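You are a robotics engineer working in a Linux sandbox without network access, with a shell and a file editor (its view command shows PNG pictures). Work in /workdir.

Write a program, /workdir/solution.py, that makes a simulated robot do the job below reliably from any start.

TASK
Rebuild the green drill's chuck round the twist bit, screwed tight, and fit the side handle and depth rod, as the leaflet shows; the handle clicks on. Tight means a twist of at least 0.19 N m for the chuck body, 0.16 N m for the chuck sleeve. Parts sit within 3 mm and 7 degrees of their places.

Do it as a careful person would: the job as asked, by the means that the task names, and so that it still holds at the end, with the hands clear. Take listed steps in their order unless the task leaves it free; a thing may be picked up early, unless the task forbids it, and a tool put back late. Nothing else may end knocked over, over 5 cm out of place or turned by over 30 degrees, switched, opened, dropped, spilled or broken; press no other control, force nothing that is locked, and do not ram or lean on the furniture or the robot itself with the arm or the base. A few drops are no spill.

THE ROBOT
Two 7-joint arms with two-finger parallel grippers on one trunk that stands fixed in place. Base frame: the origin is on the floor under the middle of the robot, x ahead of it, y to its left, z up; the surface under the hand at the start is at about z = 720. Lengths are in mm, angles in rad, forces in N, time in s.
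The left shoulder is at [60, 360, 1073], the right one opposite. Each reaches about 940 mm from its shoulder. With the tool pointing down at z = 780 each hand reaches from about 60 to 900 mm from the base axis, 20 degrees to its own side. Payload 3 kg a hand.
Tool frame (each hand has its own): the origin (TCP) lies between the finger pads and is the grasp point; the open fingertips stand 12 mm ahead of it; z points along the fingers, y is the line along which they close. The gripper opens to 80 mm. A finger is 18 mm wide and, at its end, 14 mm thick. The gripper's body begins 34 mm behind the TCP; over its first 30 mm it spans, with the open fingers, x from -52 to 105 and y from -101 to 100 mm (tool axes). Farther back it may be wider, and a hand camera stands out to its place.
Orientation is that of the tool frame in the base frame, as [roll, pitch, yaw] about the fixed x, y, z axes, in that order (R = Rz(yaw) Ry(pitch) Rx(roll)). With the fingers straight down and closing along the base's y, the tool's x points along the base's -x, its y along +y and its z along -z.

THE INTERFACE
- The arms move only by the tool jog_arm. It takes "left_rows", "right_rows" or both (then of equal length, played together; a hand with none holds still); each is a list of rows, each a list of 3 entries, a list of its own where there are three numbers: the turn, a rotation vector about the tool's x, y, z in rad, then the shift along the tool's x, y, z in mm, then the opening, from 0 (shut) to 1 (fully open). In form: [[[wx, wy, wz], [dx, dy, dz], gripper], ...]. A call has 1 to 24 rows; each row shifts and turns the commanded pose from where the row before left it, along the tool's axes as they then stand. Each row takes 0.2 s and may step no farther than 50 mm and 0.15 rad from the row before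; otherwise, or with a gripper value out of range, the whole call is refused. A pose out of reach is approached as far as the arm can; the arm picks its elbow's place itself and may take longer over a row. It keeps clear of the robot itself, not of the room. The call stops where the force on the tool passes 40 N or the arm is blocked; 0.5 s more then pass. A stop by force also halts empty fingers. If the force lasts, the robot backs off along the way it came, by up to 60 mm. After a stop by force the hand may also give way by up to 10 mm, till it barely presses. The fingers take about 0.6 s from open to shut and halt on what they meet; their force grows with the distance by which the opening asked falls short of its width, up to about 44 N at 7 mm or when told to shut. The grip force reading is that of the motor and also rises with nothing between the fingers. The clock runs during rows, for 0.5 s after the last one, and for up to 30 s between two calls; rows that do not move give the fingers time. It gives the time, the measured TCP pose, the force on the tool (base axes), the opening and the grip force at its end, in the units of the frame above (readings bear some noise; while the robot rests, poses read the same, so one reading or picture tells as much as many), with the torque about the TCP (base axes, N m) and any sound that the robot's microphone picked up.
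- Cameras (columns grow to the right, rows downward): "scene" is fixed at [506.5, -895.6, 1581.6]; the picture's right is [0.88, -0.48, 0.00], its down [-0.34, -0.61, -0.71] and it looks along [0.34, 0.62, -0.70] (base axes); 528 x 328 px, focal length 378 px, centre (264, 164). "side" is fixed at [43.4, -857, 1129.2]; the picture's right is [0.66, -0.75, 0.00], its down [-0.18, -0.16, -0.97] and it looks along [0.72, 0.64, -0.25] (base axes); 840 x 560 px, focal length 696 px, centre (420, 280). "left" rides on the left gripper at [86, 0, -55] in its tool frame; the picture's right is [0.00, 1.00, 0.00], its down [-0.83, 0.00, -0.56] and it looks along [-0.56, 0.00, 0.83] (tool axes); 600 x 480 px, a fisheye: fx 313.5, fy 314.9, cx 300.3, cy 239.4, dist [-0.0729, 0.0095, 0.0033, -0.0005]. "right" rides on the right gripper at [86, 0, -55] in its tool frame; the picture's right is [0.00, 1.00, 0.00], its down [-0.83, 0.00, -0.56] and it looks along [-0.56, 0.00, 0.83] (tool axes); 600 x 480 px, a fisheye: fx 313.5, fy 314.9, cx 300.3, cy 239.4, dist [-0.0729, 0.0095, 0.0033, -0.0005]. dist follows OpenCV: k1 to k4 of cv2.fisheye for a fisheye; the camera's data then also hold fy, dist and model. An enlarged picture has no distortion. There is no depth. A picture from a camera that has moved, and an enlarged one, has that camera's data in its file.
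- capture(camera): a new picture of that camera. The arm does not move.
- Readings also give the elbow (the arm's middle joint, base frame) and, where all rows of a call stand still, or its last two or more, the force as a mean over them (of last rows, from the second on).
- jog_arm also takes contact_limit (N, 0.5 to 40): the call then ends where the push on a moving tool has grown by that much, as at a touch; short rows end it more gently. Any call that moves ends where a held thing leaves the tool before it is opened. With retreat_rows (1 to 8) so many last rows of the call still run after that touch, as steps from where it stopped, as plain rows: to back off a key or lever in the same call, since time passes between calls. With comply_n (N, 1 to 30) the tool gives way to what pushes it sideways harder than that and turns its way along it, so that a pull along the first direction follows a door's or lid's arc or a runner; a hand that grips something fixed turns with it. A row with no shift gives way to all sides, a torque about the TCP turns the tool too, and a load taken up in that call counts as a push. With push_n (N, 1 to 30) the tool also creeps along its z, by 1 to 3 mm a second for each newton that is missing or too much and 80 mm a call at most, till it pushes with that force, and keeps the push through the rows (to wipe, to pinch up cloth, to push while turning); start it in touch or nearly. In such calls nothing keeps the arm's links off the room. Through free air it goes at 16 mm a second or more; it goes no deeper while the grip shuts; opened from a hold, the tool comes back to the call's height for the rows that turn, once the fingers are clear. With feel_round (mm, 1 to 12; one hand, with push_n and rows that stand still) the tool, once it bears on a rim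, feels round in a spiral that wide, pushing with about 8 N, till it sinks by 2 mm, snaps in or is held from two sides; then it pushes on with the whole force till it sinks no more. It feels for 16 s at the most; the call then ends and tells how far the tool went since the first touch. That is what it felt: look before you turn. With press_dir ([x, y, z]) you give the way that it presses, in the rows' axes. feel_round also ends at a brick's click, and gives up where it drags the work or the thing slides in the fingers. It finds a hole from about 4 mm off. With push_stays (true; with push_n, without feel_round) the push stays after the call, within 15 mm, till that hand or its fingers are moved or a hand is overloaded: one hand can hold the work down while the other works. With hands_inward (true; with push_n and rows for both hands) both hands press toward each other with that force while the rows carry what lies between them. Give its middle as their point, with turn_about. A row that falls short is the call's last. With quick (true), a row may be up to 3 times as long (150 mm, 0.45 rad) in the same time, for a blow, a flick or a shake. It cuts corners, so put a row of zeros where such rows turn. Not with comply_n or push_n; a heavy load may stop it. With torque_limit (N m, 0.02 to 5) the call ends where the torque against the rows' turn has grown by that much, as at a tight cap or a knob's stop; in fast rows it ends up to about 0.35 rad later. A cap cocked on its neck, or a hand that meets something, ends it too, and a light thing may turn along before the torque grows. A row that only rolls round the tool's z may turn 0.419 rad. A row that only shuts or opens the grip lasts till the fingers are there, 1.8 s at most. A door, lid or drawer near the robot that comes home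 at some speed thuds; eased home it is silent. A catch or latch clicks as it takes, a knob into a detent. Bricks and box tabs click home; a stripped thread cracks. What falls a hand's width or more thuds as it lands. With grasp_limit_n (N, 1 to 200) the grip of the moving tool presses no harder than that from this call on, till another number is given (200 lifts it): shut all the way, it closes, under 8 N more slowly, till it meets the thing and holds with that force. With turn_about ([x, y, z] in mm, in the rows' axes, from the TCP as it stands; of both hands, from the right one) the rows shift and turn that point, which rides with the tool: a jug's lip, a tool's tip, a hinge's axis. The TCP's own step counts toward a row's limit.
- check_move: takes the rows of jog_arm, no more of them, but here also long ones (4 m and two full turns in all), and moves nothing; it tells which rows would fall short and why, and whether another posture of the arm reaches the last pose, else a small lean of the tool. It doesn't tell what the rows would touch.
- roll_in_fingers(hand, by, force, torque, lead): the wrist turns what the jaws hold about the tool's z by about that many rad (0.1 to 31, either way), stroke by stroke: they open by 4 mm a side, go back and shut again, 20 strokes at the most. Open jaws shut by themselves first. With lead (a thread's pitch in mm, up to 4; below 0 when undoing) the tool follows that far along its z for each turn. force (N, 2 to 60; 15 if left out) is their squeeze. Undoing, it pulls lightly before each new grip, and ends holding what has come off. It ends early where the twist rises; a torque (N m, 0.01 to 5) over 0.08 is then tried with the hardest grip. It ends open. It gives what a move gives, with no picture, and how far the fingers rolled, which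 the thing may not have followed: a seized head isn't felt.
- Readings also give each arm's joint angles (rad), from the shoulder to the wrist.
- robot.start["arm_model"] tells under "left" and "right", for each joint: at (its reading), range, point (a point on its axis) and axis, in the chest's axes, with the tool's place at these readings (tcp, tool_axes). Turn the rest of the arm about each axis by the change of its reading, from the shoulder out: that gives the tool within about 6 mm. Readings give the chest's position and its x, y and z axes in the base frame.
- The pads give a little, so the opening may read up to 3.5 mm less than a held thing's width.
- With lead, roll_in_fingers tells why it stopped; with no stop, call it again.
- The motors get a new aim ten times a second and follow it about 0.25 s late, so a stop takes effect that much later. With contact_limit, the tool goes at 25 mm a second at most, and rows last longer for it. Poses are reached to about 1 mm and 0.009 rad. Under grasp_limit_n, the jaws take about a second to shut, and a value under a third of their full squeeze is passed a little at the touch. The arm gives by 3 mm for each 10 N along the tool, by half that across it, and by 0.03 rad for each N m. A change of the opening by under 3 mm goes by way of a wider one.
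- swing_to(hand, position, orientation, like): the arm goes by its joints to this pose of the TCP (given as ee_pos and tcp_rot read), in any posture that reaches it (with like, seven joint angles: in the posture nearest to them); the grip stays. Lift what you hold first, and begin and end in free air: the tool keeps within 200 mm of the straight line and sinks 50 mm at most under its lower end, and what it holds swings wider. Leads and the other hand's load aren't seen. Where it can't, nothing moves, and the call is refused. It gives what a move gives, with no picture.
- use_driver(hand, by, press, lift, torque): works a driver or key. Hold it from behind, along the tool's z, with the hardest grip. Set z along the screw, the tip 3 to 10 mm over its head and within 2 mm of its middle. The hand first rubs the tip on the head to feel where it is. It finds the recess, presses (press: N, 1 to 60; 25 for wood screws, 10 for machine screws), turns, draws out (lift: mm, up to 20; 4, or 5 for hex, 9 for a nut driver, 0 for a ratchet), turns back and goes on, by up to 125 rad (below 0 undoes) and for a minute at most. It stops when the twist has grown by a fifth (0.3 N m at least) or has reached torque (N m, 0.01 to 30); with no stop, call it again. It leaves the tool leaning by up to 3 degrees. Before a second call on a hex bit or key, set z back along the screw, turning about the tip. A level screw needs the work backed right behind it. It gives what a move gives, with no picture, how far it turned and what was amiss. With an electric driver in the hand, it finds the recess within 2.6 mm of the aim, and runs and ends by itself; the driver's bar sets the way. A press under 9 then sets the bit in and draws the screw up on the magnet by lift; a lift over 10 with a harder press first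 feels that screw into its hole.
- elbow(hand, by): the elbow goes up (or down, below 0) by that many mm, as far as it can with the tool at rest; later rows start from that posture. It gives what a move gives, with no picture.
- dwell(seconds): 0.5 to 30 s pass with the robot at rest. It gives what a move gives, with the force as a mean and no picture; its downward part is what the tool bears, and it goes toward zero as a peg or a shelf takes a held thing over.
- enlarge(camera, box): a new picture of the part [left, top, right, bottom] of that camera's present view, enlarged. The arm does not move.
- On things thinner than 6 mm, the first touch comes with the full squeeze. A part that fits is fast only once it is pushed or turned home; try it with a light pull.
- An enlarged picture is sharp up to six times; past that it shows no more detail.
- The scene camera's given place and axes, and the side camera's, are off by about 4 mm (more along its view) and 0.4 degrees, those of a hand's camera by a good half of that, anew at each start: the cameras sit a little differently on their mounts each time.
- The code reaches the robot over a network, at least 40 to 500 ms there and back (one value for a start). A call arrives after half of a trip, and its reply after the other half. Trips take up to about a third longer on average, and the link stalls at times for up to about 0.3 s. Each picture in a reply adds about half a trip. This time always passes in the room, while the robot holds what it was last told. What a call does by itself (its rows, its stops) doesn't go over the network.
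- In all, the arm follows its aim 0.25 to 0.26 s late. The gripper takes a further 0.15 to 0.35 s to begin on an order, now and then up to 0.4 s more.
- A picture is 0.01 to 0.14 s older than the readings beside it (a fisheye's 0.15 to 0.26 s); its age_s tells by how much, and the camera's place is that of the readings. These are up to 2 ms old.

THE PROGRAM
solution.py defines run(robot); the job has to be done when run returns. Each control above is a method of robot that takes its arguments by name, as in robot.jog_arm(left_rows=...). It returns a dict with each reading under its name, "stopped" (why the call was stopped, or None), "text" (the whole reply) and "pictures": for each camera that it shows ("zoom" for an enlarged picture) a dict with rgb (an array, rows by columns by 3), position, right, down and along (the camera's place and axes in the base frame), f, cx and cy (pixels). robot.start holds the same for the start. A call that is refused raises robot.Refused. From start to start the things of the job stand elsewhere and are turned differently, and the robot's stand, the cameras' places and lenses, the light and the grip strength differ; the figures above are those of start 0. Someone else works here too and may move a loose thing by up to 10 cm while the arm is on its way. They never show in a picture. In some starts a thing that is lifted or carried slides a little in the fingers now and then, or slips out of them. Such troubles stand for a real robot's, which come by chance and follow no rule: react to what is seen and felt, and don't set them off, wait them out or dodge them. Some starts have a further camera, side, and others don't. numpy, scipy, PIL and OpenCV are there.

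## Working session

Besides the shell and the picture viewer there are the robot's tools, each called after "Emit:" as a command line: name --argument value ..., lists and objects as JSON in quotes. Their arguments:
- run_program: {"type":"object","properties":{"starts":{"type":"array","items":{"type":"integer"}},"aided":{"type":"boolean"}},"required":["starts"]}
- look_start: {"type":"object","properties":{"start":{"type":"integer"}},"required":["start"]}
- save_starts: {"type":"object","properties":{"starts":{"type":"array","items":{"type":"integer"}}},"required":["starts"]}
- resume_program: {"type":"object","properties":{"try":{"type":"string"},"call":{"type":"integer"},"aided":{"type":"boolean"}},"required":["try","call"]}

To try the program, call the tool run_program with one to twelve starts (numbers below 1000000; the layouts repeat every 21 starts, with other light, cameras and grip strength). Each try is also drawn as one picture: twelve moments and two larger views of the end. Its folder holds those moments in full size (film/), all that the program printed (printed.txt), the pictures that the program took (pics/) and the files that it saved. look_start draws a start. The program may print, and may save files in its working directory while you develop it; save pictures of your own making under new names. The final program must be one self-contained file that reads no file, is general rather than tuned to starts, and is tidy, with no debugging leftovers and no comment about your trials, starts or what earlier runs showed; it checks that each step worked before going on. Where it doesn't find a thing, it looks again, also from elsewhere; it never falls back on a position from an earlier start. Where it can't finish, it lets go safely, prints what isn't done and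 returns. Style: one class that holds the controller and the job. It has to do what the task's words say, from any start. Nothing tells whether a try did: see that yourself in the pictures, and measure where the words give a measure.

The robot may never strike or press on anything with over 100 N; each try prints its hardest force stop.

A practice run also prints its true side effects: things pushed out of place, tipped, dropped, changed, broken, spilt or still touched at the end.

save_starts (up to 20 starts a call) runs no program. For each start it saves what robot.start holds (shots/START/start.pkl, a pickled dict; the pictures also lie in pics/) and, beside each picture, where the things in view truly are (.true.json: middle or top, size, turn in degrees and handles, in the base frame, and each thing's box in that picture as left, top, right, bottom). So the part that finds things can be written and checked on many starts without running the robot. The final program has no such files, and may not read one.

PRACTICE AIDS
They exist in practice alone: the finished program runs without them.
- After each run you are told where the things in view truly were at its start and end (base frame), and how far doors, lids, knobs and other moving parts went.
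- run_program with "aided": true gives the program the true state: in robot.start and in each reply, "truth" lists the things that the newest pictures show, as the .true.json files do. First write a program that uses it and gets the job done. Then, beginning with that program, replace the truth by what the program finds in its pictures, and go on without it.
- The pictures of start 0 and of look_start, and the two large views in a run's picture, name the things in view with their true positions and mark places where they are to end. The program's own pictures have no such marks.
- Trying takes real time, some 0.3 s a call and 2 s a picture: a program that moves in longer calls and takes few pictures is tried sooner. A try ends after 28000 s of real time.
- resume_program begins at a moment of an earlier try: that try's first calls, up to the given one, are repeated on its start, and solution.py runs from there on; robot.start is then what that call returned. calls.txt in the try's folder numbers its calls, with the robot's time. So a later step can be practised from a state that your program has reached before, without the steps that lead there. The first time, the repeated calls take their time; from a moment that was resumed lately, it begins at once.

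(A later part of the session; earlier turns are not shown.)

Emit:
run_program --starts '[22,23,25,26,27,28,29,33,34,35,38,40]' --aided true

```text
start 22: the program ran to its end; ended at 40 s after 28 calls; force stops 0; side effects: none; picture: runs/013_start22/film.png
truly, at the start (base frame, mm): chuck jaw middle [775.0, 281.0, 761.0], turned -90.0 degrees; chuck jaw middle [775.0, 231.0, 761.0], turned -90.0 degrees; chuck jaw middle [775.0, 181.0, 761.0], turned -90.0 degrees; lacing twist bit middle [825.0, 230.0, 772.0], turned -90.0 degrees; depth rod middle [825.0, 170.0, 787.0], turned -90.0 degrees; side handle middle [691.0, 372.0, 735.0], turned 16.0 degrees; chuck body middle [726.0, -301.0, 736.0], turned 74.0 degrees; chuck sleeve middle [637.0, -168.0, 738.0], turned -172.0 degrees
truly, at the end (base frame, mm): chuck jaw middle [775.0, 281.0, 761.0], turned -90.0 degrees; chuck jaw middle [775.0, 231.0, 761.0], turned -90.0 degrees; chuck jaw middle [775.0, 181.0, 761.0], turned -90.0 degrees; lacing twist bit middle [825.0, 230.0, 772.0], turned -90.0 degrees; depth rod middle [825.0, 170.0, 787.0], turned -90.0 degrees; side handle middle [691.0, 372.0, 735.0], turned 16.0 degrees; chuck body middle [726.0, -301.0, 736.0], turned 74.0 degrees; chuck sleeve middle [637.0, -168.0, 738.0], turned -172.0 degrees; spare burr middle [825.0, 290.0, 756.0], turned -90.0 degrees
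#1 t=2.2 jog_arm {right_rows: 5} p=[494.4, -180.7, 1090.7] F=[0.1, -0.7, 0.1] M=[-0.01, 0.01, 0.01] w=56.1 
  fit fingers [ 492.52 -178.16 1097.82] rv[  -0.08 -179.88   -0.13] 0.94
mount right [ 83.72  -2.52 -47.7 ] 0.9390888
#5 t=8.2 jog_arm {left_rows: 5} p=[530.1, 249.4, 1134.4] F=[0.2, 0.2, -0.1] M=[0.03, 0.01, 0.01] w=55.8 
  fit fingers [ 527.46  248.93 1139.15] rv[   0.02 -179.93   -0.08] 0.95
mount left [ 82.92   0.5  -50.15] 0.94778043
#9 t=14.2 jog_arm {right_rows: 4} p=[540.5, -329.6, 1064.6] F=[-0.2, -0.5, 0.3] M=[0.02, -0.02, 0.01] w=0.2 
#10 t=16.0 jog_arm {left_rows: 2} p=[539.3, 219.1, 1063.4] F=[-0.3, -0.7, -1.1] M=[0.01, 0.01, -0.02] w=0.0 
#15 t=20.6 jog_arm {right_rows: 5} p=[639.8, -480.9, 1043.7] F=[-0.9, -0.3, 1.1] M=[-0.01, -0.04, 0.01] w=0.2 
#16 t=23.1 jog_arm {left_rows: 4} p=[660.9, 120.9, 1043.0] F=[0.1, -0.1, 0.2] M=[0.03, 0.0, 0.0] w=0.0 
#20 t=27.4 jog_arm {right_rows: 1} p=[640.7, -480.6, 1042.9] F=[0.6, -0.6, 0.5] M=[0.04, 0.0, 0.0] w=80.2 
#21 t=29.0 jog_arm {right_rows: 1} p=[640.7, -480.6, 1042.9] F=[-0.2, 0.4, -0.4] M=[-0.01, 0.0, 0.01] w=40.3 
#22 t=30.4 jog_arm {right_rows: 1} p=[640.7, -480.6, 1042.9] F=[0.5, -0.3, 0.0] M=[-0.01, 0.02, 0.02] w=23.9 
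#23 t=32.8 swing_to {hand: right, position: [480.0, -430.0, 963.8], orientation: [-3.14, 0.0, -2.36], like: [0.0, 0.0, 0.0, 2.1, 0.0, 1.0, -0.79]} p=[479.6, -430.0, 963.8] F=[-0.5, -1.5, 0.3] M=[-0.01, -0.04, 0.0] w=23.9 
[-0.173, -0.199, 0.009, 2.602, 0.0, 0.74, -0.949]
#26 t=37.8 swing_to {hand: right, position: [480.0, -430.0, 963.8], orientation: [3.14, 0.0, -0.79], like: [0.0, 0.0, 0.0, 2.1, 0.0, 1.0, -2.36]} p=[479.7, -429.8, 963.8] F=[-0.9, -0.2, 0.6] M=[0.0, -0.02, 0.0] w=23.9 
[0.002, -0.204, -0.169, 2.604, -0.052, 0.738, -2.484]

start 23: the program ran to its end; ended at 43 s after 28 calls; force stops 0; side effects: none; picture: runs/013_start23/film.png
truly, at the start (base frame, mm): chuck jaw middle [775.0, 181.0, 761.0], turned -90.0 degrees; chuck jaw middle [775.0, 131.0, 761.0], turned -90.0 degrees; chuck jaw middle [775.0, 81.0, 761.0], turned -90.0 degrees; lacing twist bit middle [825.0, 130.0, 772.0], turned -90.0 degrees; depth rod middle [825.0, 70.0, 787.0], turned -90.0 degrees; side handle middle [656.0, -33.0, 735.0], turned -60.0 degrees; chuck body middle [663.0, -268.0, 736.0], turned 67.0 degrees; chuck sleeve middle [787.0, -377.0, 738.0], turned -50.0 degrees
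truly, at the end (base frame, mm): chuck jaw middle [775.0, 181.0, 761.0], turned -90.0 degrees; chuck jaw middle [775.0, 131.0, 761.0], turned -90.0 degrees; chuck jaw middle [775.0, 81.0, 761.0], turned -90.0 degrees; lacing twist bit middle [825.0, 130.0, 772.0], turned -90.0 degrees; depth rod middle [825.0, 70.0, 787.0], turned -90.0 degrees; side handle middle [656.0, -33.0, 735.0], turned -60.0 degrees; chuck body middle [663.0, -268.0, 736.0], turned 67.0 degrees; chuck sleeve middle [787.0, -377.0, 738.0], turned -50.0 degrees; spare burr middle [825.0, 190.0, 756.0], turned -90.0 degrees
#1 t=2.0 jog_arm {right_rows: 5} p=[537.0, -282.5, 1081.9] F=[0.2, 0.0, -0.1] M=[-0.02, 0.0, -0.01] w=56.1 
  fit fingers [ 539.3  -282.22 1080.17] rv[  -0.17 -179.9    -0.24] 0.95
mount right [ 87.9   -0.27 -56.58] 0.95477855
#5 t=8.8 jog_arm {left_rows: 5} p=[541.1, 153.0, 1133.4] F=[0.0, -0.9, -0.4] M=[-0.02, -0.01, -0.01] w=56.0 
  fit fingers [ 540.11  151.17 1131.87] rv[   0.26 -179.99    0.3 ] 0.94
mount left [ 84.52   1.89 -56.52] 0.9359603
#9 t=15.1 jog_arm {right_rows: 2} p=[538.9, -330.2, 1063.1] F=[-0.3, 0.1, -0.7] M=[0.0, 0.02, -0.01] w=0.0 
#10 t=17.1 jog_arm {left_rows: 3} p=[538.5, 219.2, 1061.4] F=[1.4, 0.5, -0.1] M=[-0.02, 0.01, -0.02] w=0.0 
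#15 t=22.6 jog_arm {right_rows: 5} p=[640.7, -479.9, 1044.1] F=[0.7, 0.6, 0.4] M=[-0.02, -0.04, 0.0] w=0.0 
#16 t=24.4 jog_arm {left_rows: 4} p=[662.2, 122.2, 1044.8] F=[0.0, -0.5, 0.6] M=[-0.02, -0.02, 0.01] w=0.0 
#20 t=29.2 jog_arm {right_rows: 1} p=[640.7, -479.7, 1043.1] F=[-0.6, 0.3, -0.3] M=[0.03, 0.02, -0.01] w=79.7 
#21 t=30.9 jog_arm {right_rows: 1} p=[640.7, -479.7, 1043.1] F=[0.4, 0.4, 0.5] M=[-0.03, -0.01, 0.01] w=39.4 
#22 t=32.4 jog_arm {right_rows: 1} p=[640.7, -479.7, 1043.1] F=[0.6, -0.4, 0.4] M=[0.02, 0.02, 0.02] w=23.6 
#23 t=35.0 swing_to {hand: right, position: [480.0, -430.0, 963.8], orientation: [-3.14, 0.0, -2.36], like: [0.0, 0.0, 0.0, 2.1, 0.0, 1.0, -0.79]} p=[479.7, -430.4, 964.3] F=[-0.7, -0.7, -0.6] M=[0.02, 0.0, 0.0] w=23.6 
[-0.178, -0.202, 0.012, 2.606, 0.005, 0.735, -0.955]
#26 t=40.4 swing_to {hand: right, position: [480.0, -430.0, 963.8], orientation: [3.14, 0.0, -0.79], like: [0.0, 0.0, 0.0, 2.1, 0.0, 1.0, -2.36]} p=[480.2, -429.5, 963.7] F=[-0.4, -0.6, 0.2] M=[-0.03, -0.01, 0.0] w=23.6 
[-0.002, -0.202, -0.166, 2.602, -0.047, 0.738, -2.485]

start 25: the program ran to its end; ended at 32 s after 28 calls; force stops 0; side effects: none; picture: runs/013_start25/film.png
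truly, at the start (base frame, mm): chuck jaw middle [775.0, 231.0, 761.0], turned -90.0 degrees; chuck jaw middle [775.0, 181.0, 761.0], turned -90.0 degrees; chuck jaw middle [775.0, 131.0, 761.0], turned -90.0 degrees; lacing twist bit middle [825.0, 180.0, 772.0], turned -90.0 degrees; depth rod middle [825.0, 120.0, 787.0], turned -90.0 degrees; side handle middle [647.0, -76.0, 735.0], turned -56.0 degrees; chuck body middle [797.0, -316.0, 736.0], turned 0.0 degrees; chuck sleeve middle [882.0, -126.0, 738.0], turned 10.0 degrees; spare burr middle [825.0, 240.0, 756.0], turned -90.0 degrees
truly, at the end (base frame, mm): chuck jaw middle [775.0, 231.0, 761.0], turned -90.0 degrees; chuck jaw middle [775.0, 181.0, 761.0], turned -90.0 degrees; chuck jaw middle [775.0, 131.0, 761.0], turned -90.0 degrees; lacing twist bit middle [825.0, 180.0, 772.0], turned -90.0 degrees; depth rod middle [825.0, 120.0, 787.0], turned -90.0 degrees; side handle middle [647.0, -76.0, 735.0], turned -56.0 degrees; chuck body middle [797.0, -316.0, 736.0], turned 0.0 degrees; chuck sleeve middle [882.0, -126.0, 738.0], turned 10.0 degrees; spare burr middle [825.0, 240.0, 756.0], turned -90.0 degrees
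#1 t=2.1 jog_arm {right_rows: 5} p=[574.7, -246.9, 1090.0] F=[0.4, 0.1, -0.3] M=[0.01, -0.01, -0.01] w=55.7 
  fit fingers [ 574.22 -245.16 1090.5 ] rv[   0.05 -179.93   -0.01] 0.7
mount right [ 85.09  -1.8  -54.39] 0.70238096
#5 t=7.2 jog_arm {left_rows: 5} p=[525.9, 217.2, 1087.1] F=[-0.6, 0.6, -0.6] M=[-0.04, 0.03, -0.01] w=56.1 
  fit fingers [ 525.08  218.85 1088.02] rv[   0.31 -179.95    0.17] 0.94
mount left [ 84.74  -1.73 -53.99] 0.9403846
#9 t=12.1 jog_arm {right_rows: 3} p=[538.7, -330.7, 1062.8] F=[-0.7, -0.6, 0.5] M=[0.01, 0.02, -0.04] w=0.3 
#10 t=13.6 jog_arm {left_rows: 1} p=[539.7, 220.5, 1064.2] F=[0.4, -0.3, 0.7] M=[-0.01, 0.0, 0.03] w=0.1 
#15 t=17.1 jog_arm {right_rows: 5} p=[645.1, -476.4, 1045.7] F=[-0.4, 0.3, 0.6] M=[-0.03, -0.04, -0.02] w=0.3 
#16 t=18.6 jog_arm {left_rows: 4} p=[661.4, 116.2, 1043.2] F=[-0.6, 0.5, 1.7] M=[0.01, -0.03, -0.02] w=0.1 
#20 t=21.8 jog_arm {right_rows: 1} p=[644.8, -476.6, 1045.6] F=[0.7, -0.2, 0.0] M=[-0.01, 0.01, 0.02] w=79.7 
#21 t=23.3 jog_arm {right_rows: 1} p=[644.8, -476.6, 1045.6] F=[-0.5, -0.3, 0.2] M=[0.0, 0.0, 0.0] w=40.1 
#22 t=24.3 jog_arm {right_rows: 1} p=[644.8, -476.6, 1045.6] F=[-0.2, 0.2, -0.6] M=[0.02, 0.0, 0.0] w=23.9 
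#23 t=26.5 swing_to {hand: right, position: [480.0, -430.0, 963.8], orientation: [-3.14, 0.0, -2.36], like: [0.0, 0.0, 0.0, 2.1, 0.0, 1.0, -0.79]} p=[479.7, -429.9, 963.8] F=[1.0, -0.1, -0.9] M=[0.01, 0.0, 0.03] w=23.9 
[-0.178, -0.202, 0.014, 2.606, 0.007, 0.733, -0.956]
#26 t=30.8 swing_to {hand: right, position: [480.0, -430.0, 963.8], orientation: [3.14, 0.0, -0.79], like: [0.0, 0.0, 0.0, 2.1, 0.0, 1.0, -2.36]} p=[480.0, -429.8, 964.2] F=[0.6, 0.2, 0.0] M=[0.02, 0.01, -0.01] w=23.9 
[-0.003, -0.202, -0.164, 2.602, -0.047, 0.738, -2.485]

start 26: the program ran to its end; ended at 36 s after 28 calls; force stops 0; side effects: none; picture: runs/013_start26/film.png
truly, at the start (base frame, mm): chuck jaw middle [775.0, 181.0, 761.0], turned -90.0 degrees; chuck jaw middle [775.0, 131.0, 761.0], turned -90.0 degrees; chuck jaw middle [775.0, 81.0, 761.0], turned -90.0 degrees; lacing twist bit middle [825.0, 130.0, 772.0], turned -90.0 degrees; depth rod middle [825.0, 70.0, 787.0], turned -90.0 degrees; side handle middle [696.0, 10.0, 735.0], turned 3.0 degrees; chuck body middle [698.0, -118.0, 736.0], turned -122.0 degrees; chuck sleeve middle [705.0, -438.0, 738.0], turned 64.0 degrees; spare burr middle [825.0, 190.0, 756.0], turned -90.0 degrees
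truly, at the end (base frame, mm): chuck jaw middle [775.0, 181.0, 761.0], turned -90.0 degrees; chuck jaw middle [775.0, 131.0, 761.0], turned -90.0 degrees; chuck jaw middle [775.0, 81.0, 761.0], turned -90.0 degrees; lacing twist bit middle [825.0, 130.0, 772.0], turned -90.0 degrees; depth rod middle [825.0, 70.0, 787.0], turned -90.0 degrees; side handle middle [696.0, 10.0, 735.0], turned 3.0 degrees; chuck body middle [698.0, -118.0, 736.0], turned -122.0 degrees; chuck sleeve middle [705.0, -438.0, 738.0], turned 64.0 degrees; spare burr middle [825.0, 190.0, 756.0], turned -90.0 degrees
#1 t=1.9 jog_arm {right_rows: 5} p=[596.0, -201.8, 1106.2] F=[-0.1, 0.6, -0.5] M=[-0.02, -0.02, -0.02] w=55.9 
  fit fingers [ 598.95 -201.58 1106.59] rv[   0.07 -179.77    0.11] 0.97
mount right [ 88.66  -0.23 -54.26] 0.9740771
#5 t=8.2 jog_arm {left_rows: 5} p=[614.3, 277.6, 1112.3] F=[0.3, 0.4, -0.1] M=[0.0, -0.01, 0.01] w=56.1 
  fit fingers [ 611.39  275.7  1117.04] rv[   0.1  -179.93    0.14] 0.98
mount left [ 82.64   2.   -50.27] 0.9750775
#9 t=13.9 jog_arm {right_rows: 4} p=[538.7, -329.6, 1062.4] F=[0.8, 0.5, -0.4] M=[-0.01, -0.02, -0.02] w=0.3 
#10 t=15.7 jog_arm {left_rows: 3} p=[541.3, 220.6, 1063.2] F=[0.1, 0.6, 0.0] M=[-0.01, 0.01, -0.03] w=0.1 
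#15 t=19.8 jog_arm {right_rows: 5} p=[642.8, -478.2, 1046.5] F=[-0.5, -0.1, -0.8] M=[-0.05, 0.0, 0.02] w=0.3 
#16 t=21.3 jog_arm {left_rows: 4} p=[664.0, 121.5, 1046.1] F=[-0.7, 0.0, 0.3] M=[-0.04, 0.01, 0.0] w=0.1 
#20 t=24.9 jog_arm {right_rows: 1} p=[643.1, -478.3, 1046.0] F=[0.1, 0.0, 0.4] M=[0.03, 0.0, -0.03] w=79.5 
#21 t=26.4 jog_arm {right_rows: 1} p=[643.1, -478.3, 1046.0] F=[-1.1, 0.0, 0.9] M=[0.0, 0.02, -0.02] w=39.8 
#22 t=27.7 jog_arm {right_rows: 1} p=[643.1, -478.3, 1046.0] F=[0.7, -0.4, -0.2] M=[0.0, -0.01, 0.01] w=23.8 
#23 t=30.0 swing_to {hand: right, position: [480.0, -430.0, 963.8], orientation: [-3.14, 0.0, -2.36], like: [0.0, 0.0, 0.0, 2.1, 0.0, 1.0, -0.79]} p=[480.2, -429.8, 963.7] F=[-0.3, -0.4, 0.0] M=[-0.01, 0.0, -0.02] w=23.8 
[-0.166, -0.199, 0.0, 2.604, 0.002, 0.737, -0.949]
#26 t=34.6 swing_to {hand: right, position: [480.0, -430.0, 963.8], orientation: [3.14, 0.0, -0.79], like: [0.0, 0.0, 0.0, 2.1, 0.0, 1.0, -2.36]} p=[480.2, -429.8, 964.1] F=[0.2, -1.0, -0.1] M=[-0.02, -0.02, 0.01] w=23.8 
[0.007, -0.202, -0.176, 2.602, -0.052, 0.74, -2.482]

start 27: the program ran to its end; ended at 31 s after 28 calls; force stops 0; side effects: none; picture: runs/013_start27/film.png
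truly, at the start (base frame, mm): chuck jaw middle [775.0, 181.0, 761.0], turned -90.0 degrees; chuck jaw middle [775.0, 131.0, 761.0], turned -90.0 degrees; chuck jaw middle [775.0, 81.0, 761.0], turned -90.0 degrees; lacing twist bit middle [825.0, 130.0, 772.0], turned -90.0 degrees; depth rod middle [825.0, 70.0, 787.0], turned -90.0 degrees; side handle middle [666.0, 61.0, 735.0], turned 60.0 degrees; chuck body middle [847.0, -344.0, 736.0], turned -97.0 degrees; chuck sleeve middle [634.0, -140.0, 738.0], turned -134.0 degrees
truly, at the end (base frame, mm): chuck jaw middle [775.0, 181.0, 761.0], turned -90.0 degrees; chuck jaw middle [775.0, 131.0, 761.0], turned -90.0 degrees; chuck jaw middle [775.0, 81.0, 761.0], turned -90.0 degrees; lacing twist bit middle [825.0, 130.0, 772.0], turned -90.0 degrees; depth rod middle [825.0, 70.0, 787.0], turned -90.0 degrees; side handle middle [666.0, 61.0, 735.0], turned 60.0 degrees; chuck body middle [847.0, -344.0, 736.0], turned -97.0 degrees; chuck sleeve middle [634.0, -140.0, 738.0], turned -134.0 degrees; spare burr middle [825.0, 190.0, 756.0], turned -90.0 degrees
#1 t=2.0 jog_arm {right_rows: 5} p=[497.8, -279.0, 1166.6] F=[-0.1, 0.4, -0.5] M=[0.0, 0.0, -0.01] w=56.1 
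  fit fingers [ 498.09 -279.49 1173.49] rv[  -0.16 -179.75   -0.09] 0.95
mount right [ 86.     0.45 -47.63] 0.95238096
#5 t=7.0 jog_arm {left_rows: 5} p=[517.8, 162.3, 1126.1] F=[1.0, 0.1, 0.2] M=[-0.03, -0.01, 0.0] w=55.9 
  fit fingers [ 515.81  163.66 1127.87] rv[  -0.2  -179.93   -0.37] 0.99
mount left [ 83.57  -1.41 -53.24] 0.9880952
#9 t=11.7 jog_arm {right_rows: 4} p=[540.7, -329.0, 1063.9] F=[-0.4, -0.2, 1.0] M=[-0.02, -0.04, 0.0] w=0.0 
#10 t=13.3 jog_arm {left_rows: 3} p=[540.7, 220.2, 1062.4] F=[-0.6, -0.8, 0.1] M=[0.04, 0.0, -0.02] w=0.1 
#15 t=16.4 jog_arm {right_rows: 5} p=[640.0, -479.4, 1043.1] F=[0.5, -0.8, 0.2] M=[0.0, 0.01, 0.0] w=0.0 
#16 t=18.5 jog_arm {left_rows: 4} p=[661.3, 120.5, 1046.4] F=[0.5, 0.5, 0.4] M=[-0.02, 0.02, 0.0] w=0.1 
#20 t=21.6 jog_arm {right_rows: 1} p=[640.1, -479.0, 1043.1] F=[-0.8, -0.5, 0.5] M=[0.0, -0.02, 0.02] w=79.9 
#21 t=22.7 jog_arm {right_rows: 1} p=[640.1, -479.0, 1043.1] F=[-0.2, -0.4, -0.2] M=[0.03, 0.03, -0.01] w=40.1 
#22 t=23.7 jog_arm {right_rows: 1} p=[640.1, -479.0, 1043.1] F=[-1.0, 0.4, -0.2] M=[0.03, 0.0, 0.01] w=24.0 
#23 t=25.8 swing_to {hand: right, position: [480.0, -430.0, 963.8], orientation: [-3.14, 0.0, -2.36], like: [0.0, 0.0, 0.0, 2.1, 0.0, 1.0, -0.79]} p=[480.0, -429.9, 963.7] F=[-0.6, 0.0, 0.1] M=[0.01, 0.01, 0.02] w=24.0 
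[-0.175, -0.199, 0.01, 2.602, 0.0, 0.737, -0.951]
#26 t=29.7 swing_to {hand: right, position: [480.0, -430.0, 963.8], orientation: [3.14, 0.0, -0.79], like: [0.0, 0.0, 0.0, 2.1, 0.0, 1.0, -2.36]} p=[479.6, -429.6, 964.1] F=[0.2, -0.2, 0.2] M=[-0.01, 0.0, -0.03] w=24.0 
[0.0, -0.206, -0.168, 2.606, -0.052, 0.737, -2.482]

start 28: the program ran to its end; ended at 30 s after 28 calls; force stops 0; side effects: none; picture: runs/013_start28/film.png
truly, at the start (base frame, mm): chuck jaw middle [775.0, 281.0, 761.0], turned -90.0 degrees; chuck jaw middle [775.0, 231.0, 761.0], turned -90.0 degrees; chuck jaw middle [775.0, 181.0, 761.0], turned -90.0 degrees; lacing twist bit middle [825.0, 230.0, 772.0], turned -90.0 degrees; depth rod middle [825.0, 170.0, 787.0], turned -90.0 degrees; side handle middle [710.0, 183.0, 735.0], turned -86.0 degrees; chuck body middle [782.0, -368.0, 736.0], turned -106.0 degrees; chuck sleeve middle [666.0, -340.0, 738.0], turned 73.0 degrees
truly, at the end (base frame, mm): chuck jaw middle [775.0, 281.0, 761.0], turned -90.0 degrees; chuck jaw middle [775.0, 231.0, 761.0], turned -90.0 degrees; chuck jaw middle [775.0, 181.0, 761.0], turned -90.0 degrees; lacing twist bit middle [825.0, 230.0, 772.0], turned -90.0 degrees; depth rod middle [825.0, 170.0, 787.0], turned -90.0 degrees; side handle middle [710.0, 183.0, 735.0], turned -86.0 degrees; chuck body middle [782.0, -368.0, 736.0], turned -106.0 degrees; chuck sleeve middle [666.0, -340.0, 738.0], turned 73.0 degrees; spare burr middle [825.0, 290.0, 756.0], turned -90.0 degrees
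#1 t=2.0 jog_arm {right_rows: 5} p=[504.5, -155.1, 1112.5] F=[-0.3, 0.7, 0.2] M=[-0.01, -0.01, 0.05] w=55.9 
  fit fingers [ 506.58 -153.08 1114.13] rv[  -0.05 -179.97    0.01] 0.96
mount right [ 87.61  -1.95 -53.33] 0.9601324
#5 t=6.9 jog_arm {left_rows: 5} p=[493.5, 226.9, 1121.5] F=[-0.1, 0.4, -0.4] M=[0.01, 0.03, -0.01] w=55.9 
  fit fingers [ 494.73  228.38 1119.35] rv[   0.01 -179.93    0.  ] 0.97
mount left [ 86.8   -1.49 -57.04] 0.9702381
#9 t=11.7 jog_arm {right_rows: 5} p=[540.1, -328.6, 1064.9] F=[0.4, -1.0, 0.7] M=[-0.05, -0.02, 0.03] w=0.0 
#10 t=13.2 jog_arm {left_rows: 2} p=[541.2, 219.5, 1064.4] F=[0.0, 1.3, 0.0] M=[0.0, 0.01, 0.03] w=0.0 
#15 t=16.2 jog_arm {right_rows: 5} p=[640.3, -483.3, 1045.0] F=[0.3, 0.6, 0.0] M=[-0.07, -0.02, 0.01] w=0.0 
#16 t=17.6 jog_arm {left_rows: 4} p=[659.6, 116.0, 1044.9] F=[0.0, 0.8, 0.3] M=[0.03, -0.02, 0.01] w=0.0 
#20 t=20.4 jog_arm {right_rows: 1} p=[639.8, -482.8, 1044.6] F=[0.2, -0.4, -0.3] M=[0.0, 0.0, 0.04] w=79.8 
#21 t=21.8 jog_arm {right_rows: 1} p=[639.8, -482.8, 1044.6] F=[-0.4, -0.7, 0.0] M=[0.0, -0.01, 0.0] w=39.9 
#22 t=22.9 jog_arm {right_rows: 1} p=[639.8, -482.8, 1044.6] F=[0.2, 0.0, 0.3] M=[0.0, -0.01, 0.0] w=23.9 
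#23 t=25.1 swing_to {hand: right, position: [480.0, -430.0, 963.8], orientation: [-3.14, 0.0, -2.36], like: [0.0, 0.0, 0.0, 2.1, 0.0, 1.0, -0.79]} p=[479.5, -430.1, 963.6] F=[1.0, 0.3, 1.5] M=[0.02, 0.0, 0.0] w=23.9 
[-0.155, -0.201, -0.01, 2.604, -0.003, 0.738, -0.951]
#26 t=29.2 swing_to {hand: right, position: [480.0, -430.0, 963.8], orientation: [3.14, 0.0, -0.79], like: [0.0, 0.0, 0.0, 2.1, 0.0, 1.0, -2.36]} p=[480.2, -430.1, 963.9] F=[-0.1, -1.1, 0.6] M=[0.0, 0.01, 0.01] w=23.9 
[0.016, -0.202, -0.183, 2.602, -0.061, 0.738, -2.477]

start 29: the program ran to its end; ended at 36 s after 28 calls; force stops 0; side effects: none; picture: runs/013_start29/film.png
truly, at the start (base frame, mm): chuck jaw middle [775.0, 281.0, 761.0], turned -90.0 degrees; chuck jaw middle [775.0, 231.0, 761.0], turned -90.0 degrees; chuck jaw middle [775.0, 181.0, 761.0], turned -90.0 degrees; lacing twist bit middle [825.0, 230.0, 772.0], turned -90.0 degrees; depth rod middle [825.0, 170.0, 787.0], turned -90.0 degrees; side handle middle [678.0, 208.0, 735.0], turned 63.0 degrees; chuck body middle [823.0, -383.0, 736.0], turned -3.0 degrees; chuck sleeve middle [698.0, 23.0, 738.0], turned -74.0 degrees; spare burr middle [825.0, 290.0, 756.0], turned -90.0 degrees
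truly, at the end (base frame, mm): chuck jaw middle [775.0, 281.0, 761.0], turned -90.0 degrees; chuck jaw middle [775.0, 231.0, 761.0], turned -90.0 degrees; chuck jaw middle [775.0, 181.0, 761.0], turned -90.0 degrees; lacing twist bit middle [825.0, 230.0, 772.0], turned -90.0 degrees; depth rod middle [825.0, 170.0, 787.0], turned -90.0 degrees; side handle middle [678.0, 208.0, 735.0], turned 63.0 degrees; chuck body middle [823.0, -383.0, 736.0], turned -3.0 degrees; chuck sleeve middle [698.0, 23.0, 738.0], turned -74.0 degrees; spare burr middle [825.0, 290.0, 756.0], turned -90.0 degrees
#1 t=2.1 jog_arm {right_rows: 5} p=[645.1, -180.4, 1162.7] F=[-1.0, -0.3, -1.2] M=[0.01, 0.0, 0.0] w=55.8 
  fit fingers [ 646.69 -180.24 1162.05] rv[   0.18 -179.96    0.15] 0.99
mount right [ 87.14  -0.1  -55.58] 0.98854864
#5 t=7.9 jog_arm {left_rows: 5} p=[545.0, 292.8, 1081.9] F=[0.0, -0.1, 0.0] M=[0.03, 0.02, 0.01] w=56.1 
  fit fingers [ 546.64  292.74 1082.48] rv[   0.11 -179.98   -0.12] 0.95
mount left [ 87.16   0.21 -54.38] 0.95138043
#9 t=13.9 jog_arm {right_rows: 6} p=[538.3, -330.5, 1063.5] F=[0.3, -0.4, -0.2] M=[-0.04, 0.01, 0.03] w=0.0 
#10 t=15.7 jog_arm {left_rows: 2} p=[539.5, 221.0, 1063.4] F=[-1.0, 0.0, 0.3] M=[-0.01, -0.01, 0.03] w=0.0 
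#15 t=19.9 jog_arm {right_rows: 5} p=[642.4, -480.2, 1042.3] F=[-0.4, 0.3, 0.6] M=[-0.02, 0.01, 0.0] w=0.0 
#16 t=21.6 jog_arm {left_rows: 4} p=[660.3, 118.4, 1043.8] F=[0.1, -0.2, -0.5] M=[0.01, -0.02, 0.03] w=0.0 
#20 t=25.1 jog_arm {right_rows: 1} p=[642.2, -479.9, 1042.4] F=[0.0, 0.8, 0.4] M=[-0.02, -0.01, -0.01] w=79.7 
#21 t=26.5 jog_arm {right_rows: 1} p=[642.2, -479.9, 1042.4] F=[-0.1, 0.4, 0.8] M=[-0.02, 0.01, 0.02] w=40.2 
#22 t=27.6 jog_arm {right_rows: 1} p=[642.2, -479.9, 1042.4] F=[1.0, 0.2, 0.6] M=[0.02, 0.01, -0.02] w=24.0 
#23 t=29.9 swing_to {hand: right, position: [480.0, -430.0, 963.8], orientation: [-3.14, 0.0, -2.36], like: [0.0, 0.0, 0.0, 2.1, 0.0, 1.0, -0.79]} p=[479.8, -430.0, 963.8] F=[-0.3, 0.2, 0.4] M=[-0.02, 0.04, 0.01] w=24.0 
[-0.18, -0.202, 0.014, 2.606, 0.007, 0.731, -0.955]
#26 t=34.5 swing_to {hand: right, position: [480.0, -430.0, 963.8], orientation: [3.14, 0.0, -0.79], like: [0.0, 0.0, 0.0, 2.1, 0.0, 1.0, -2.36]} p=[479.7, -429.9, 963.8] F=[0.5, 0.0, -0.2] M=[0.03, 0.03, 0.0] w=24.0 
[-0.003, -0.202, -0.166, 2.604, -0.045, 0.738, -2.489]

start 33: the program ran to its end; ended at 46 s after 28 calls; force stops 0; side effects: none; picture: runs/013_start33/film.png
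truly, at the start (base frame, mm): chuck jaw middle [775.0, 181.0, 761.0], turned -90.0 degrees; chuck jaw middle [775.0, 131.0, 761.0], turned -90.0 degrees; chuck jaw middle [775.0, 81.0, 761.0], turned -90.0 degrees; lacing twist bit middle [825.0, 130.0, 772.0], turned -90.0 degrees; depth rod middle [825.0, 70.0, 787.0], turned -90.0 degrees; side handle middle [636.0, -136.0, 735.0], turned 127.0 degrees; chuck body middle [753.0, -532.0, 736.0], turned 97.0 degrees; chuck sleeve middle [594.0, -376.0, 738.0], turned -44.0 degrees; spare burr middle [825.0, 190.0, 756.0], turned -90.0 degrees
truly, at the end (base frame, mm): chuck jaw middle [775.0, 181.0, 761.0], turned -90.0 degrees; chuck jaw middle [775.0, 131.0, 761.0], turned -90.0 degrees; chuck jaw middle [775.0, 81.0, 761.0], turned -90.0 degrees; lacing twist bit middle [825.0, 130.0, 772.0], turned -90.0 degrees; depth rod middle [825.0, 70.0, 787.0], turned -90.0 degrees; side handle middle [636.0, -136.0, 735.0], turned 127.0 degrees; chuck body middle [753.0, -532.0, 736.0], turned 97.0 degrees; chuck sleeve middle [594.0, -376.0, 738.0], turned -44.0 degrees; spare burr middle [825.0, 190.0, 756.0], turned -90.0 degrees
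#1 t=2.4 jog_arm {right_rows: 5} p=[579.9, -246.6, 1141.2] F=[-0.3, 0.7, 0.9] M=[0.0, 0.01, 0.0] w=55.9 
  fit fingers [ 580.49 -245.07 1139.13] rv[  -0.01 -180.      0.03] 0.93
mount right [ 86.09  -1.48 -57.06] 0.92975795
#5 t=9.6 jog_arm {left_rows: 5} p=[619.5, 225.3, 1073.1] F=[-0.2, -0.1, 0.3] M=[0.03, -0.02, -0.05] w=55.8 
  fit fingers [ 618.95  224.66 1073.11] rv[  -0.01 -179.88   -0.19] 0.99
mount left [ 85.07   0.79 -54.81] 0.9865626
#9 t=16.2 jog_arm {right_rows: 4} p=[540.3, -329.7, 1064.0] F=[0.7, 0.1, 0.7] M=[-0.03, 0.01, -0.04] w=0.2 
#10 t=18.3 jog_arm {left_rows: 3} p=[538.9, 220.3, 1064.6] F=[-0.4, 0.7, -0.2] M=[0.01, 0.01, 0.03] w=0.0 
#15 t=24.3 jog_arm {right_rows: 5} p=[641.5, -479.2, 1042.2] F=[0.1, -0.5, -0.6] M=[0.0, 0.0, -0.01] w=0.2 
#16 t=26.1 jog_arm {left_rows: 4} p=[660.5, 120.3, 1042.9] F=[0.2, -0.5, 1.2] M=[0.0, 0.0, -0.02] w=0.0 
#20 t=31.6 jog_arm {right_rows: 1} p=[641.4, -478.9, 1042.1] F=[0.0, 0.3, 0.4] M=[-0.01, 0.0, -0.02] w=79.6 
#21 t=33.4 jog_arm {right_rows: 1} p=[641.4, -478.9, 1042.1] F=[0.4, -0.5, -0.5] M=[0.0, 0.03, -0.05] w=39.4 
#22 t=34.9 jog_arm {right_rows: 1} p=[641.4, -478.9, 1042.1] F=[-0.1, 0.1, 0.0] M=[-0.01, 0.0, 0.0] w=23.6 
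#23 t=37.5 swing_to {hand: right, position: [480.0, -430.0, 963.8], orientation: [-3.14, 0.0, -2.36], like: [0.0, 0.0, 0.0, 2.1, 0.0, 1.0, -0.79]} p=[479.7, -430.2, 963.9] F=[0.2, -0.6, 0.2] M=[0.02, 0.01, 0.01] w=23.6 
[-0.169, -0.201, 0.003, 2.604, 0.002, 0.738, -0.956]
#26 t=43.1 swing_to {hand: right, position: [480.0, -430.0, 963.8], orientation: [3.14, 0.0, -0.79], like: [0.0, 0.0, 0.0, 2.1, 0.0, 1.0, -2.36]} p=[480.1, -429.6, 963.9] F=[0.0, -0.2, 0.6] M=[-0.01, -0.01, 0.0] w=23.6 
[0.003, -0.202, -0.171, 2.602, -0.054, 0.738, -2.48]

start 34: the program ran to its end; ended at 34 s after 28 calls; force stops 0; side effects: none; picture: runs/013_start34/film.png
truly, at the start (base frame, mm): chuck jaw middle [775.0, 231.0, 761.0], turned -90.0 degrees; chuck jaw middle [775.0, 181.0, 761.0], turned -90.0 degrees; chuck jaw middle [775.0, 131.0, 761.0], turned -90.0 degrees; lacing twist bit middle [825.0, 180.0, 772.0], turned -90.0 degrees; depth rod middle [825.0, 120.0, 787.0], turned -90.0 degrees; side handle middle [660.0, 17.0, 735.0], turned 107.0 degrees; chuck body middle [631.0, -243.0, 736.0], turned -27.0 degrees; chuck sleeve middle [757.0, -411.0, 738.0], turned -129.0 degrees
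truly, at the end (base frame, mm): chuck jaw middle [775.0, 231.0, 761.0], turned -90.0 degrees; chuck jaw middle [775.0, 181.0, 761.0], turned -90.0 degrees; chuck jaw middle [775.0, 131.0, 761.0], turned -90.0 degrees; lacing twist bit middle [825.0, 180.0, 772.0], turned -90.0 degrees; depth rod middle [825.0, 120.0, 787.0], turned -90.0 degrees; side handle middle [660.0, 17.0, 735.0], turned 107.0 degrees; chuck body middle [631.0, -243.0, 736.0], turned -27.0 degrees; chuck sleeve middle [757.0, -411.0, 738.0], turned -129.0 degrees; spare burr middle [825.0, 240.0, 756.0], turned -90.0 degrees
#1 t=2.1 jog_arm {right_rows: 5} p=[614.8, -289.3, 1089.2] F=[0.2, 0.5, -0.1] M=[-0.01, 0.01, 0.03] w=55.8 
  fit fingers [ 612.2  -288.73 1090.72] rv[   0.1  -179.97    0.02] 0.97
mount right [ 82.93  -0.56 -53.44] 0.97413
#5 t=7.6 jog_arm {left_rows: 5} p=[542.8, 228.9, 1106.8] F=[-0.2, -0.8, -0.1] M=[-0.02, 0.0, 0.01] w=56.1 
  fit fingers [ 541.6   229.12 1106.79] rv[ -0.08 179.93   0.27] 0.95
mount left [ 84.24  -0.15 -55.11] 0.9518745
#9 t=12.8 jog_arm {right_rows: 3} p=[541.3, -331.9, 1065.3] F=[-0.4, 0.7, -0.9] M=[-0.01, 0.02, -0.03] w=0.0 
#10 t=14.4 jog_arm {left_rows: 2} p=[540.5, 221.2, 1064.2] F=[-0.1, -0.1, -0.5] M=[-0.01, -0.03, 0.04] w=0.0 
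#15 t=18.1 jog_arm {right_rows: 5} p=[637.6, -478.4, 1041.1] F=[0.1, -0.2, 0.2] M=[-0.01, 0.0, 0.0] w=0.0 
#16 t=19.6 jog_arm {left_rows: 4} p=[660.1, 120.4, 1044.7] F=[0.1, 0.3, 0.8] M=[0.01, 0.0, -0.01] w=0.0 
#20 t=22.8 jog_arm {right_rows: 1} p=[637.6, -478.0, 1040.1] F=[0.2, 1.1, 1.2] M=[0.02, 0.02, 0.0] w=80.1 
#21 t=24.3 jog_arm {right_rows: 1} p=[637.6, -477.9, 1040.1] F=[0.7, 0.4, -0.5] M=[-0.04, 0.02, -0.01] w=40.2 
#22 t=25.5 jog_arm {right_rows: 1} p=[637.6, -477.9, 1040.1] F=[0.0, 0.4, -0.5] M=[-0.03, 0.03, 0.01] w=23.8 
#23 t=27.7 swing_to {hand: right, position: [480.0, -430.0, 963.8], orientation: [-3.14, 0.0, -2.36], like: [0.0, 0.0, 0.0, 2.1, 0.0, 1.0, -0.79]} p=[480.1, -430.0, 963.5] F=[1.2, 0.6, 0.7] M=[-0.05, 0.03, -0.01] w=23.8 
[-0.187, -0.199, 0.023, 2.602, 0.003, 0.737, -0.953]
#26 t=32.1 swing_to {hand: right, position: [480.0, -430.0, 963.8], orientation: [3.14, 0.0, -0.79], like: [0.0, 0.0, 0.0, 2.1, 0.0, 1.0, -2.36]} p=[480.1, -429.9, 964.1] F=[0.0, 0.3, -0.5] M=[0.0, 0.03, -0.01] w=23.8 
[-0.012, -0.204, -0.155, 2.604, -0.051, 0.737, -2.482]

start 35: the program ran to its end; ended at 42 s after 28 calls; force stops 0; side effects: none; picture: runs/013_start35/film.png
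truly, at the start (base frame, mm): chuck jaw middle [775.0, 181.0, 761.0], turned -90.0 degrees; chuck jaw middle [775.0, 131.0, 761.0], turned -90.0 degrees; chuck jaw middle [775.0, 81.0, 761.0], turned -90.0 degrees; lacing twist bit middle [825.0, 130.0, 772.0], turned -90.0 degrees; depth rod middle [825.0, 70.0, 787.0], turned -90.0 degrees; side handle middle [689.0, 27.0, 735.0], turned 86.0 degrees; chuck body middle [740.0, -367.0, 736.0], turned 119.0 degrees; chuck sleeve middle [596.0, -234.0, 738.0], turned -113.0 degrees
truly, at the end (base frame, mm): chuck jaw middle [775.0, 181.0, 761.0], turned -90.0 degrees; chuck jaw middle [775.0, 131.0, 761.0], turned -90.0 degrees; chuck jaw middle [775.0, 81.0, 761.0], turned -90.0 degrees; lacing twist bit middle [825.0, 130.0, 772.0], turned -90.0 degrees; depth rod middle [825.0, 70.0, 787.0], turned -90.0 degrees; side handle middle [689.0, 27.0, 735.0], turned 86.0 degrees; chuck body middle [740.0, -367.0, 736.0], turned 119.0 degrees; chuck sleeve middle [596.0, -234.0, 738.0], turned -113.0 degrees; spare burr middle [825.0, 190.0, 756.0], turned -90.0 degrees
#1 t=2.2 jog_arm {right_rows: 5} p=[544.0, -331.0, 1100.2] F=[0.0, 0.4, -0.5] M=[-0.04, 0.0, -0.01] w=56.0 
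  fit fingers [ 543.42 -329.81 1099.28] rv[  -0.05 -179.86   -0.04] 0.89
mount right [ 85.06  -1.25 -55.81] 0.89285713
#5 t=9.2 jog_arm {left_rows: 5} p=[493.5, 231.6, 1099.4] F=[-0.2, -0.4, 0.2] M=[-0.01, 0.01, 0.02] w=55.9 
  fit fingers [ 494.24  232.74 1096.89] rv[  -0.15 -179.9    -0.2 ] 0.94
mount left [ 86.33  -1.08 -57.37] 0.9404762
#9 t=15.8 jog_arm {right_rows: 1} p=[539.2, -329.6, 1063.8] F=[-0.6, 0.7, -0.1] M=[0.01, 0.0, 0.05] w=0.2 
#10 t=17.6 jog_arm {left_rows: 2} p=[539.4, 220.6, 1063.6] F=[0.3, 0.7, 0.2] M=[0.02, 0.0, -0.01] w=0.0 
#15 t=22.9 jog_arm {right_rows: 5} p=[640.0, -481.1, 1043.4] F=[-0.4, 0.1, -0.2] M=[-0.03, -0.01, -0.03] w=0.2 
#16 t=24.7 jog_arm {left_rows: 4} p=[661.1, 120.0, 1043.9] F=[0.4, -0.5, 0.7] M=[-0.03, -0.05, 0.01] w=0.0 
#20 t=29.3 jog_arm {right_rows: 1} p=[639.8, -480.0, 1042.8] F=[0.8, -0.6, -0.2] M=[-0.02, 0.04, 0.01] w=79.7 
#21 t=30.8 jog_arm {right_rows: 1} p=[639.8, -480.0, 1042.8] F=[0.1, 0.1, -0.7] M=[0.03, 0.0, -0.01] w=39.9 
#22 t=32.4 jog_arm {right_rows: 1} p=[639.8, -480.0, 1042.8] F=[1.3, -0.1, -0.6] M=[0.04, 0.03, -0.04] w=23.5 
#23 t=34.8 swing_to {hand: right, position: [480.0, -430.0, 963.8], orientation: [-3.14, 0.0, -2.36], like: [0.0, 0.0, 0.0, 2.1, 0.0, 1.0, -0.79]} p=[479.9, -429.8, 963.9] F=[0.4, 0.0, 0.9] M=[-0.04, 0.0, 0.03] w=23.5 
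[-0.138, -0.201, -0.028, 2.604, -0.01, 0.737, -0.944]
#26 t=40.1 swing_to {hand: right, position: [480.0, -430.0, 963.8], orientation: [3.14, 0.0, -0.79], like: [0.0, 0.0, 0.0, 2.1, 0.0, 1.0, -2.36]} p=[480.0, -429.6, 963.9] F=[1.1, -0.6, 0.2] M=[-0.02, 0.01, 0.0] w=23.5 
[0.035, -0.206, -0.202, 2.604, -0.065, 0.737, -2.473]

start 38: the program ran to its end; ended at 35 s after 28 calls; force stops 0; side effects: none; picture: runs/013_start38/film.png
truly, at the start (base frame, mm): chuck jaw middle [775.0, 281.0, 761.0], turned -90.0 degrees; chuck jaw middle [775.0, 231.0, 761.0], turned -90.0 degrees; chuck jaw middle [775.0, 181.0, 761.0], turned -90.0 degrees; lacing twist bit middle [825.0, 230.0, 772.0], turned -90.0 degrees; depth rod middle [825.0, 170.0, 787.0], turned -90.0 degrees; side handle middle [654.0, 251.0, 735.0], turned 164.0 degrees; chuck body middle [639.0, -261.0, 736.0], turned 17.0 degrees; chuck sleeve middle [789.0, -290.0, 738.0], turned -114.0 degrees; spare burr middle [825.0, 290.0, 756.0], turned -90.0 degrees
truly, at the end (base frame, mm): chuck jaw middle [775.0, 281.0, 761.0], turned -90.0 degrees; chuck jaw middle [775.0, 231.0, 761.0], turned -90.0 degrees; chuck jaw middle [775.0, 181.0, 761.0], turned -90.0 degrees; lacing twist bit middle [825.0, 230.0, 772.0], turned -90.0 degrees; depth rod middle [825.0, 170.0, 787.0], turned -90.0 degrees; side handle middle [654.0, 251.0, 735.0], turned 164.0 degrees; chuck body middle [639.0, -261.0, 736.0], turned 17.0 degrees; chuck sleeve middle [789.0, -290.0, 738.0], turned -114.0 degrees; spare burr middle [825.0, 290.0, 756.0], turned -90.0 degrees
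#1 t=2.1 jog_arm {right_rows: 5} p=[541.3, -214.3, 1164.6] F=[0.2, 0.2, 0.1] M=[-0.01, -0.01, -0.05] w=56.1 
  fit fingers [ 539.19 -214.32 1166.57] rv[   0.08 -179.94    0.01] 0.9
mount right [ 83.44   0.01 -52.95] 0.9031156
#5 t=7.8 jog_arm {left_rows: 5} p=[626.8, 271.8, 1117.6] F=[0.2, -0.7, 0.1] M=[0.0, 0.0, -0.02] w=56.3 
  fit fingers [ 625.59  271.48 1119.18] rv[   0.01 -179.89   -0.05] 0.93
mount left [ 84.39   0.35 -53.25] 0.9345238
#9 t=13.5 jog_arm {right_rows: 4} p=[539.4, -330.3, 1063.6] F=[-0.6, -0.5, 0.1] M=[-0.04, -0.02, 0.03] w=0.0 
#10 t=15.3 jog_arm {left_rows: 3} p=[539.6, 219.5, 1064.2] F=[-0.2, 0.1, -0.3] M=[-0.02, -0.01, -0.02] w=0.0 
#15 t=19.1 jog_arm {right_rows: 5} p=[640.3, -480.8, 1044.7] F=[0.1, -0.9, -0.8] M=[0.0, 0.03, -0.01] w=0.0 
#16 t=20.6 jog_arm {left_rows: 4} p=[659.8, 120.6, 1044.2] F=[0.0, 0.4, 0.1] M=[0.0, -0.04, -0.01] w=0.0 
#20 t=24.1 jog_arm {right_rows: 1} p=[640.0, -480.4, 1045.0] F=[1.1, 0.2, 0.2] M=[-0.03, 0.01, 0.01] w=79.9 
#21 t=25.4 jog_arm {right_rows: 1} p=[640.0, -480.4, 1045.0] F=[-0.2, 0.5, 0.6] M=[0.0, 0.01, -0.01] w=40.3 
#22 t=26.9 jog_arm {right_rows: 1} p=[640.0, -480.4, 1045.0] F=[0.1, -0.2, -0.5] M=[0.02, -0.01, 0.04] w=24.0 
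#23 t=29.2 swing_to {hand: right, position: [480.0, -430.0, 963.8], orientation: [-3.14, 0.0, -2.36], like: [0.0, 0.0, 0.0, 2.1, 0.0, 1.0, -0.79]} p=[479.8, -429.8, 963.6] F=[-0.6, 0.6, -0.4] M=[0.01, 0.02, 0.02] w=24.0 
[-0.171, -0.199, 0.005, 2.602, 0.003, 0.738, -0.949]
#26 t=33.6 swing_to {hand: right, position: [480.0, -430.0, 963.8], orientation: [3.14, 0.0, -0.79], like: [0.0, 0.0, 0.0, 2.1, 0.0, 1.0, -2.36]} p=[480.0, -429.8, 964.0] F=[0.8, 0.0, -0.8] M=[0.01, -0.04, 0.02] w=24.0 
[0.002, -0.202, -0.169, 2.602, -0.054, 0.74, -2.478]

start 40: the program ran to its end; ended at 32 s after 28 calls; force stops 0; side effects: none; picture: runs/013_start40/film.png
truly, at the start (base frame, mm): chuck jaw middle [775.0, 231.0, 761.0], turned -90.0 degrees; chuck jaw middle [775.0, 181.0, 761.0], turned -90.0 degrees; chuck jaw middle [775.0, 131.0, 761.0], turned -90.0 degrees; lacing twist bit middle [825.0, 180.0, 772.0], turned -90.0 degrees; depth rod middle [825.0, 120.0, 787.0], turned -90.0 degrees; side handle middle [630.0, -24.0, 735.0], turned 120.0 degrees; chuck body middle [584.0, -280.0, 736.0], turned -53.0 degrees; chuck sleeve middle [779.0, -388.0, 738.0], turned 49.0 degrees; spare burr middle [825.0, 240.0, 756.0], turned -90.0 degrees
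truly, at the end (base frame, mm): chuck jaw middle [775.0, 231.0, 761.0], turned -90.0 degrees; chuck jaw middle [775.0, 181.0, 761.0], turned -90.0 degrees; chuck jaw middle [775.0, 131.0, 761.0], turned -90.0 degrees; lacing twist bit middle [825.0, 180.0, 772.0], turned -90.0 degrees; depth rod middle [825.0, 120.0, 787.0], turned -90.0 degrees; side handle middle [630.0, -24.0, 735.0], turned 120.0 degrees; chuck body middle [584.0, -280.0, 736.0], turned -53.0 degrees; chuck sleeve middle [779.0, -388.0, 738.0], turned 49.0 degrees; spare burr middle [825.0, 240.0, 756.0], turned -90.0 degrees
#1 t=2.1 jog_arm {right_rows: 5} p=[645.4, -205.9, 1089.2] F=[0.7, 0.3, 0.0] M=[-0.02, 0.01, -0.01] w=56.1 
  fit fingers [ 645.1  -204.63 1091.63] rv[  0.07 179.85   0.01] 0.95
mount right [ 85.07  -1.31 -52.79] 0.9464286
#5 t=7.5 jog_arm {left_rows: 5} p=[564.5, 298.6, 1096.0] F=[0.6, -0.7, 0.2] M=[0.01, 0.01, -0.03] w=55.9 
  fit fingers [ 563.21  299.6  1098.68] rv[  -0.14 -179.86   -0.14] 0.92
mount left [ 84.33  -0.87 -52.02] 0.9219567
#9 t=12.2 jog_arm {right_rows: 5} p=[541.8, -329.1, 1063.1] F=[-0.4, -0.3, -0.3] M=[-0.04, 0.02, -0.02] w=0.1 
#10 t=13.9 jog_arm {left_rows: 3} p=[539.3, 217.3, 1065.0] F=[0.5, 0.2, -0.8] M=[-0.03, -0.01, 0.02] w=0.0 
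#15 t=17.4 jog_arm {right_rows: 5} p=[637.0, -480.7, 1045.0] F=[0.0, 0.2, 1.4] M=[-0.01, -0.01, -0.02] w=0.1 
#16 t=18.8 jog_arm {left_rows: 4} p=[660.2, 122.3, 1041.6] F=[-0.3, 0.0, 0.4] M=[-0.04, -0.02, 0.02] w=0.0 
#20 t=21.9 jog_arm {right_rows: 1} p=[637.1, -480.0, 1043.7] F=[0.4, -1.2, 0.8] M=[-0.03, 0.01, -0.02] w=79.9 
#21 t=23.4 jog_arm {right_rows: 1} p=[637.1, -480.0, 1043.7] F=[0.3, 0.1, 0.5] M=[-0.03, -0.01, 0.01] w=40.2 
#22 t=24.6 jog_arm {right_rows: 1} p=[637.1, -480.0, 1043.7] F=[0.1, 0.3, 0.0] M=[-0.03, 0.02, 0.04] w=24.2 
#23 t=26.8 swing_to {hand: right, position: [480.0, -430.0, 963.8], orientation: [-3.14, 0.0, -2.36], like: [0.0, 0.0, 0.0, 2.1, 0.0, 1.0, -0.79]} p=[479.9, -430.2, 963.7] F=[0.3, -0.8, -1.1] M=[0.0, 0.04, 0.01] w=24.2 
[-0.173, -0.201, 0.007, 2.604, 0.002, 0.737, -0.955]
#26 t=31.1 swing_to {hand: right, position: [480.0, -430.0, 963.8], orientation: [3.14, 0.0, -0.79], like: [0.0, 0.0, 0.0, 2.1, 0.0, 1.0, -2.36]} p=[479.8, -429.8, 963.9] F=[0.1, 0.7, -0.6] M=[0.0, 0.02, 0.01] w=24.2 
[0.002, -0.204, -0.169, 2.604, -0.052, 0.737, -2.48]
```

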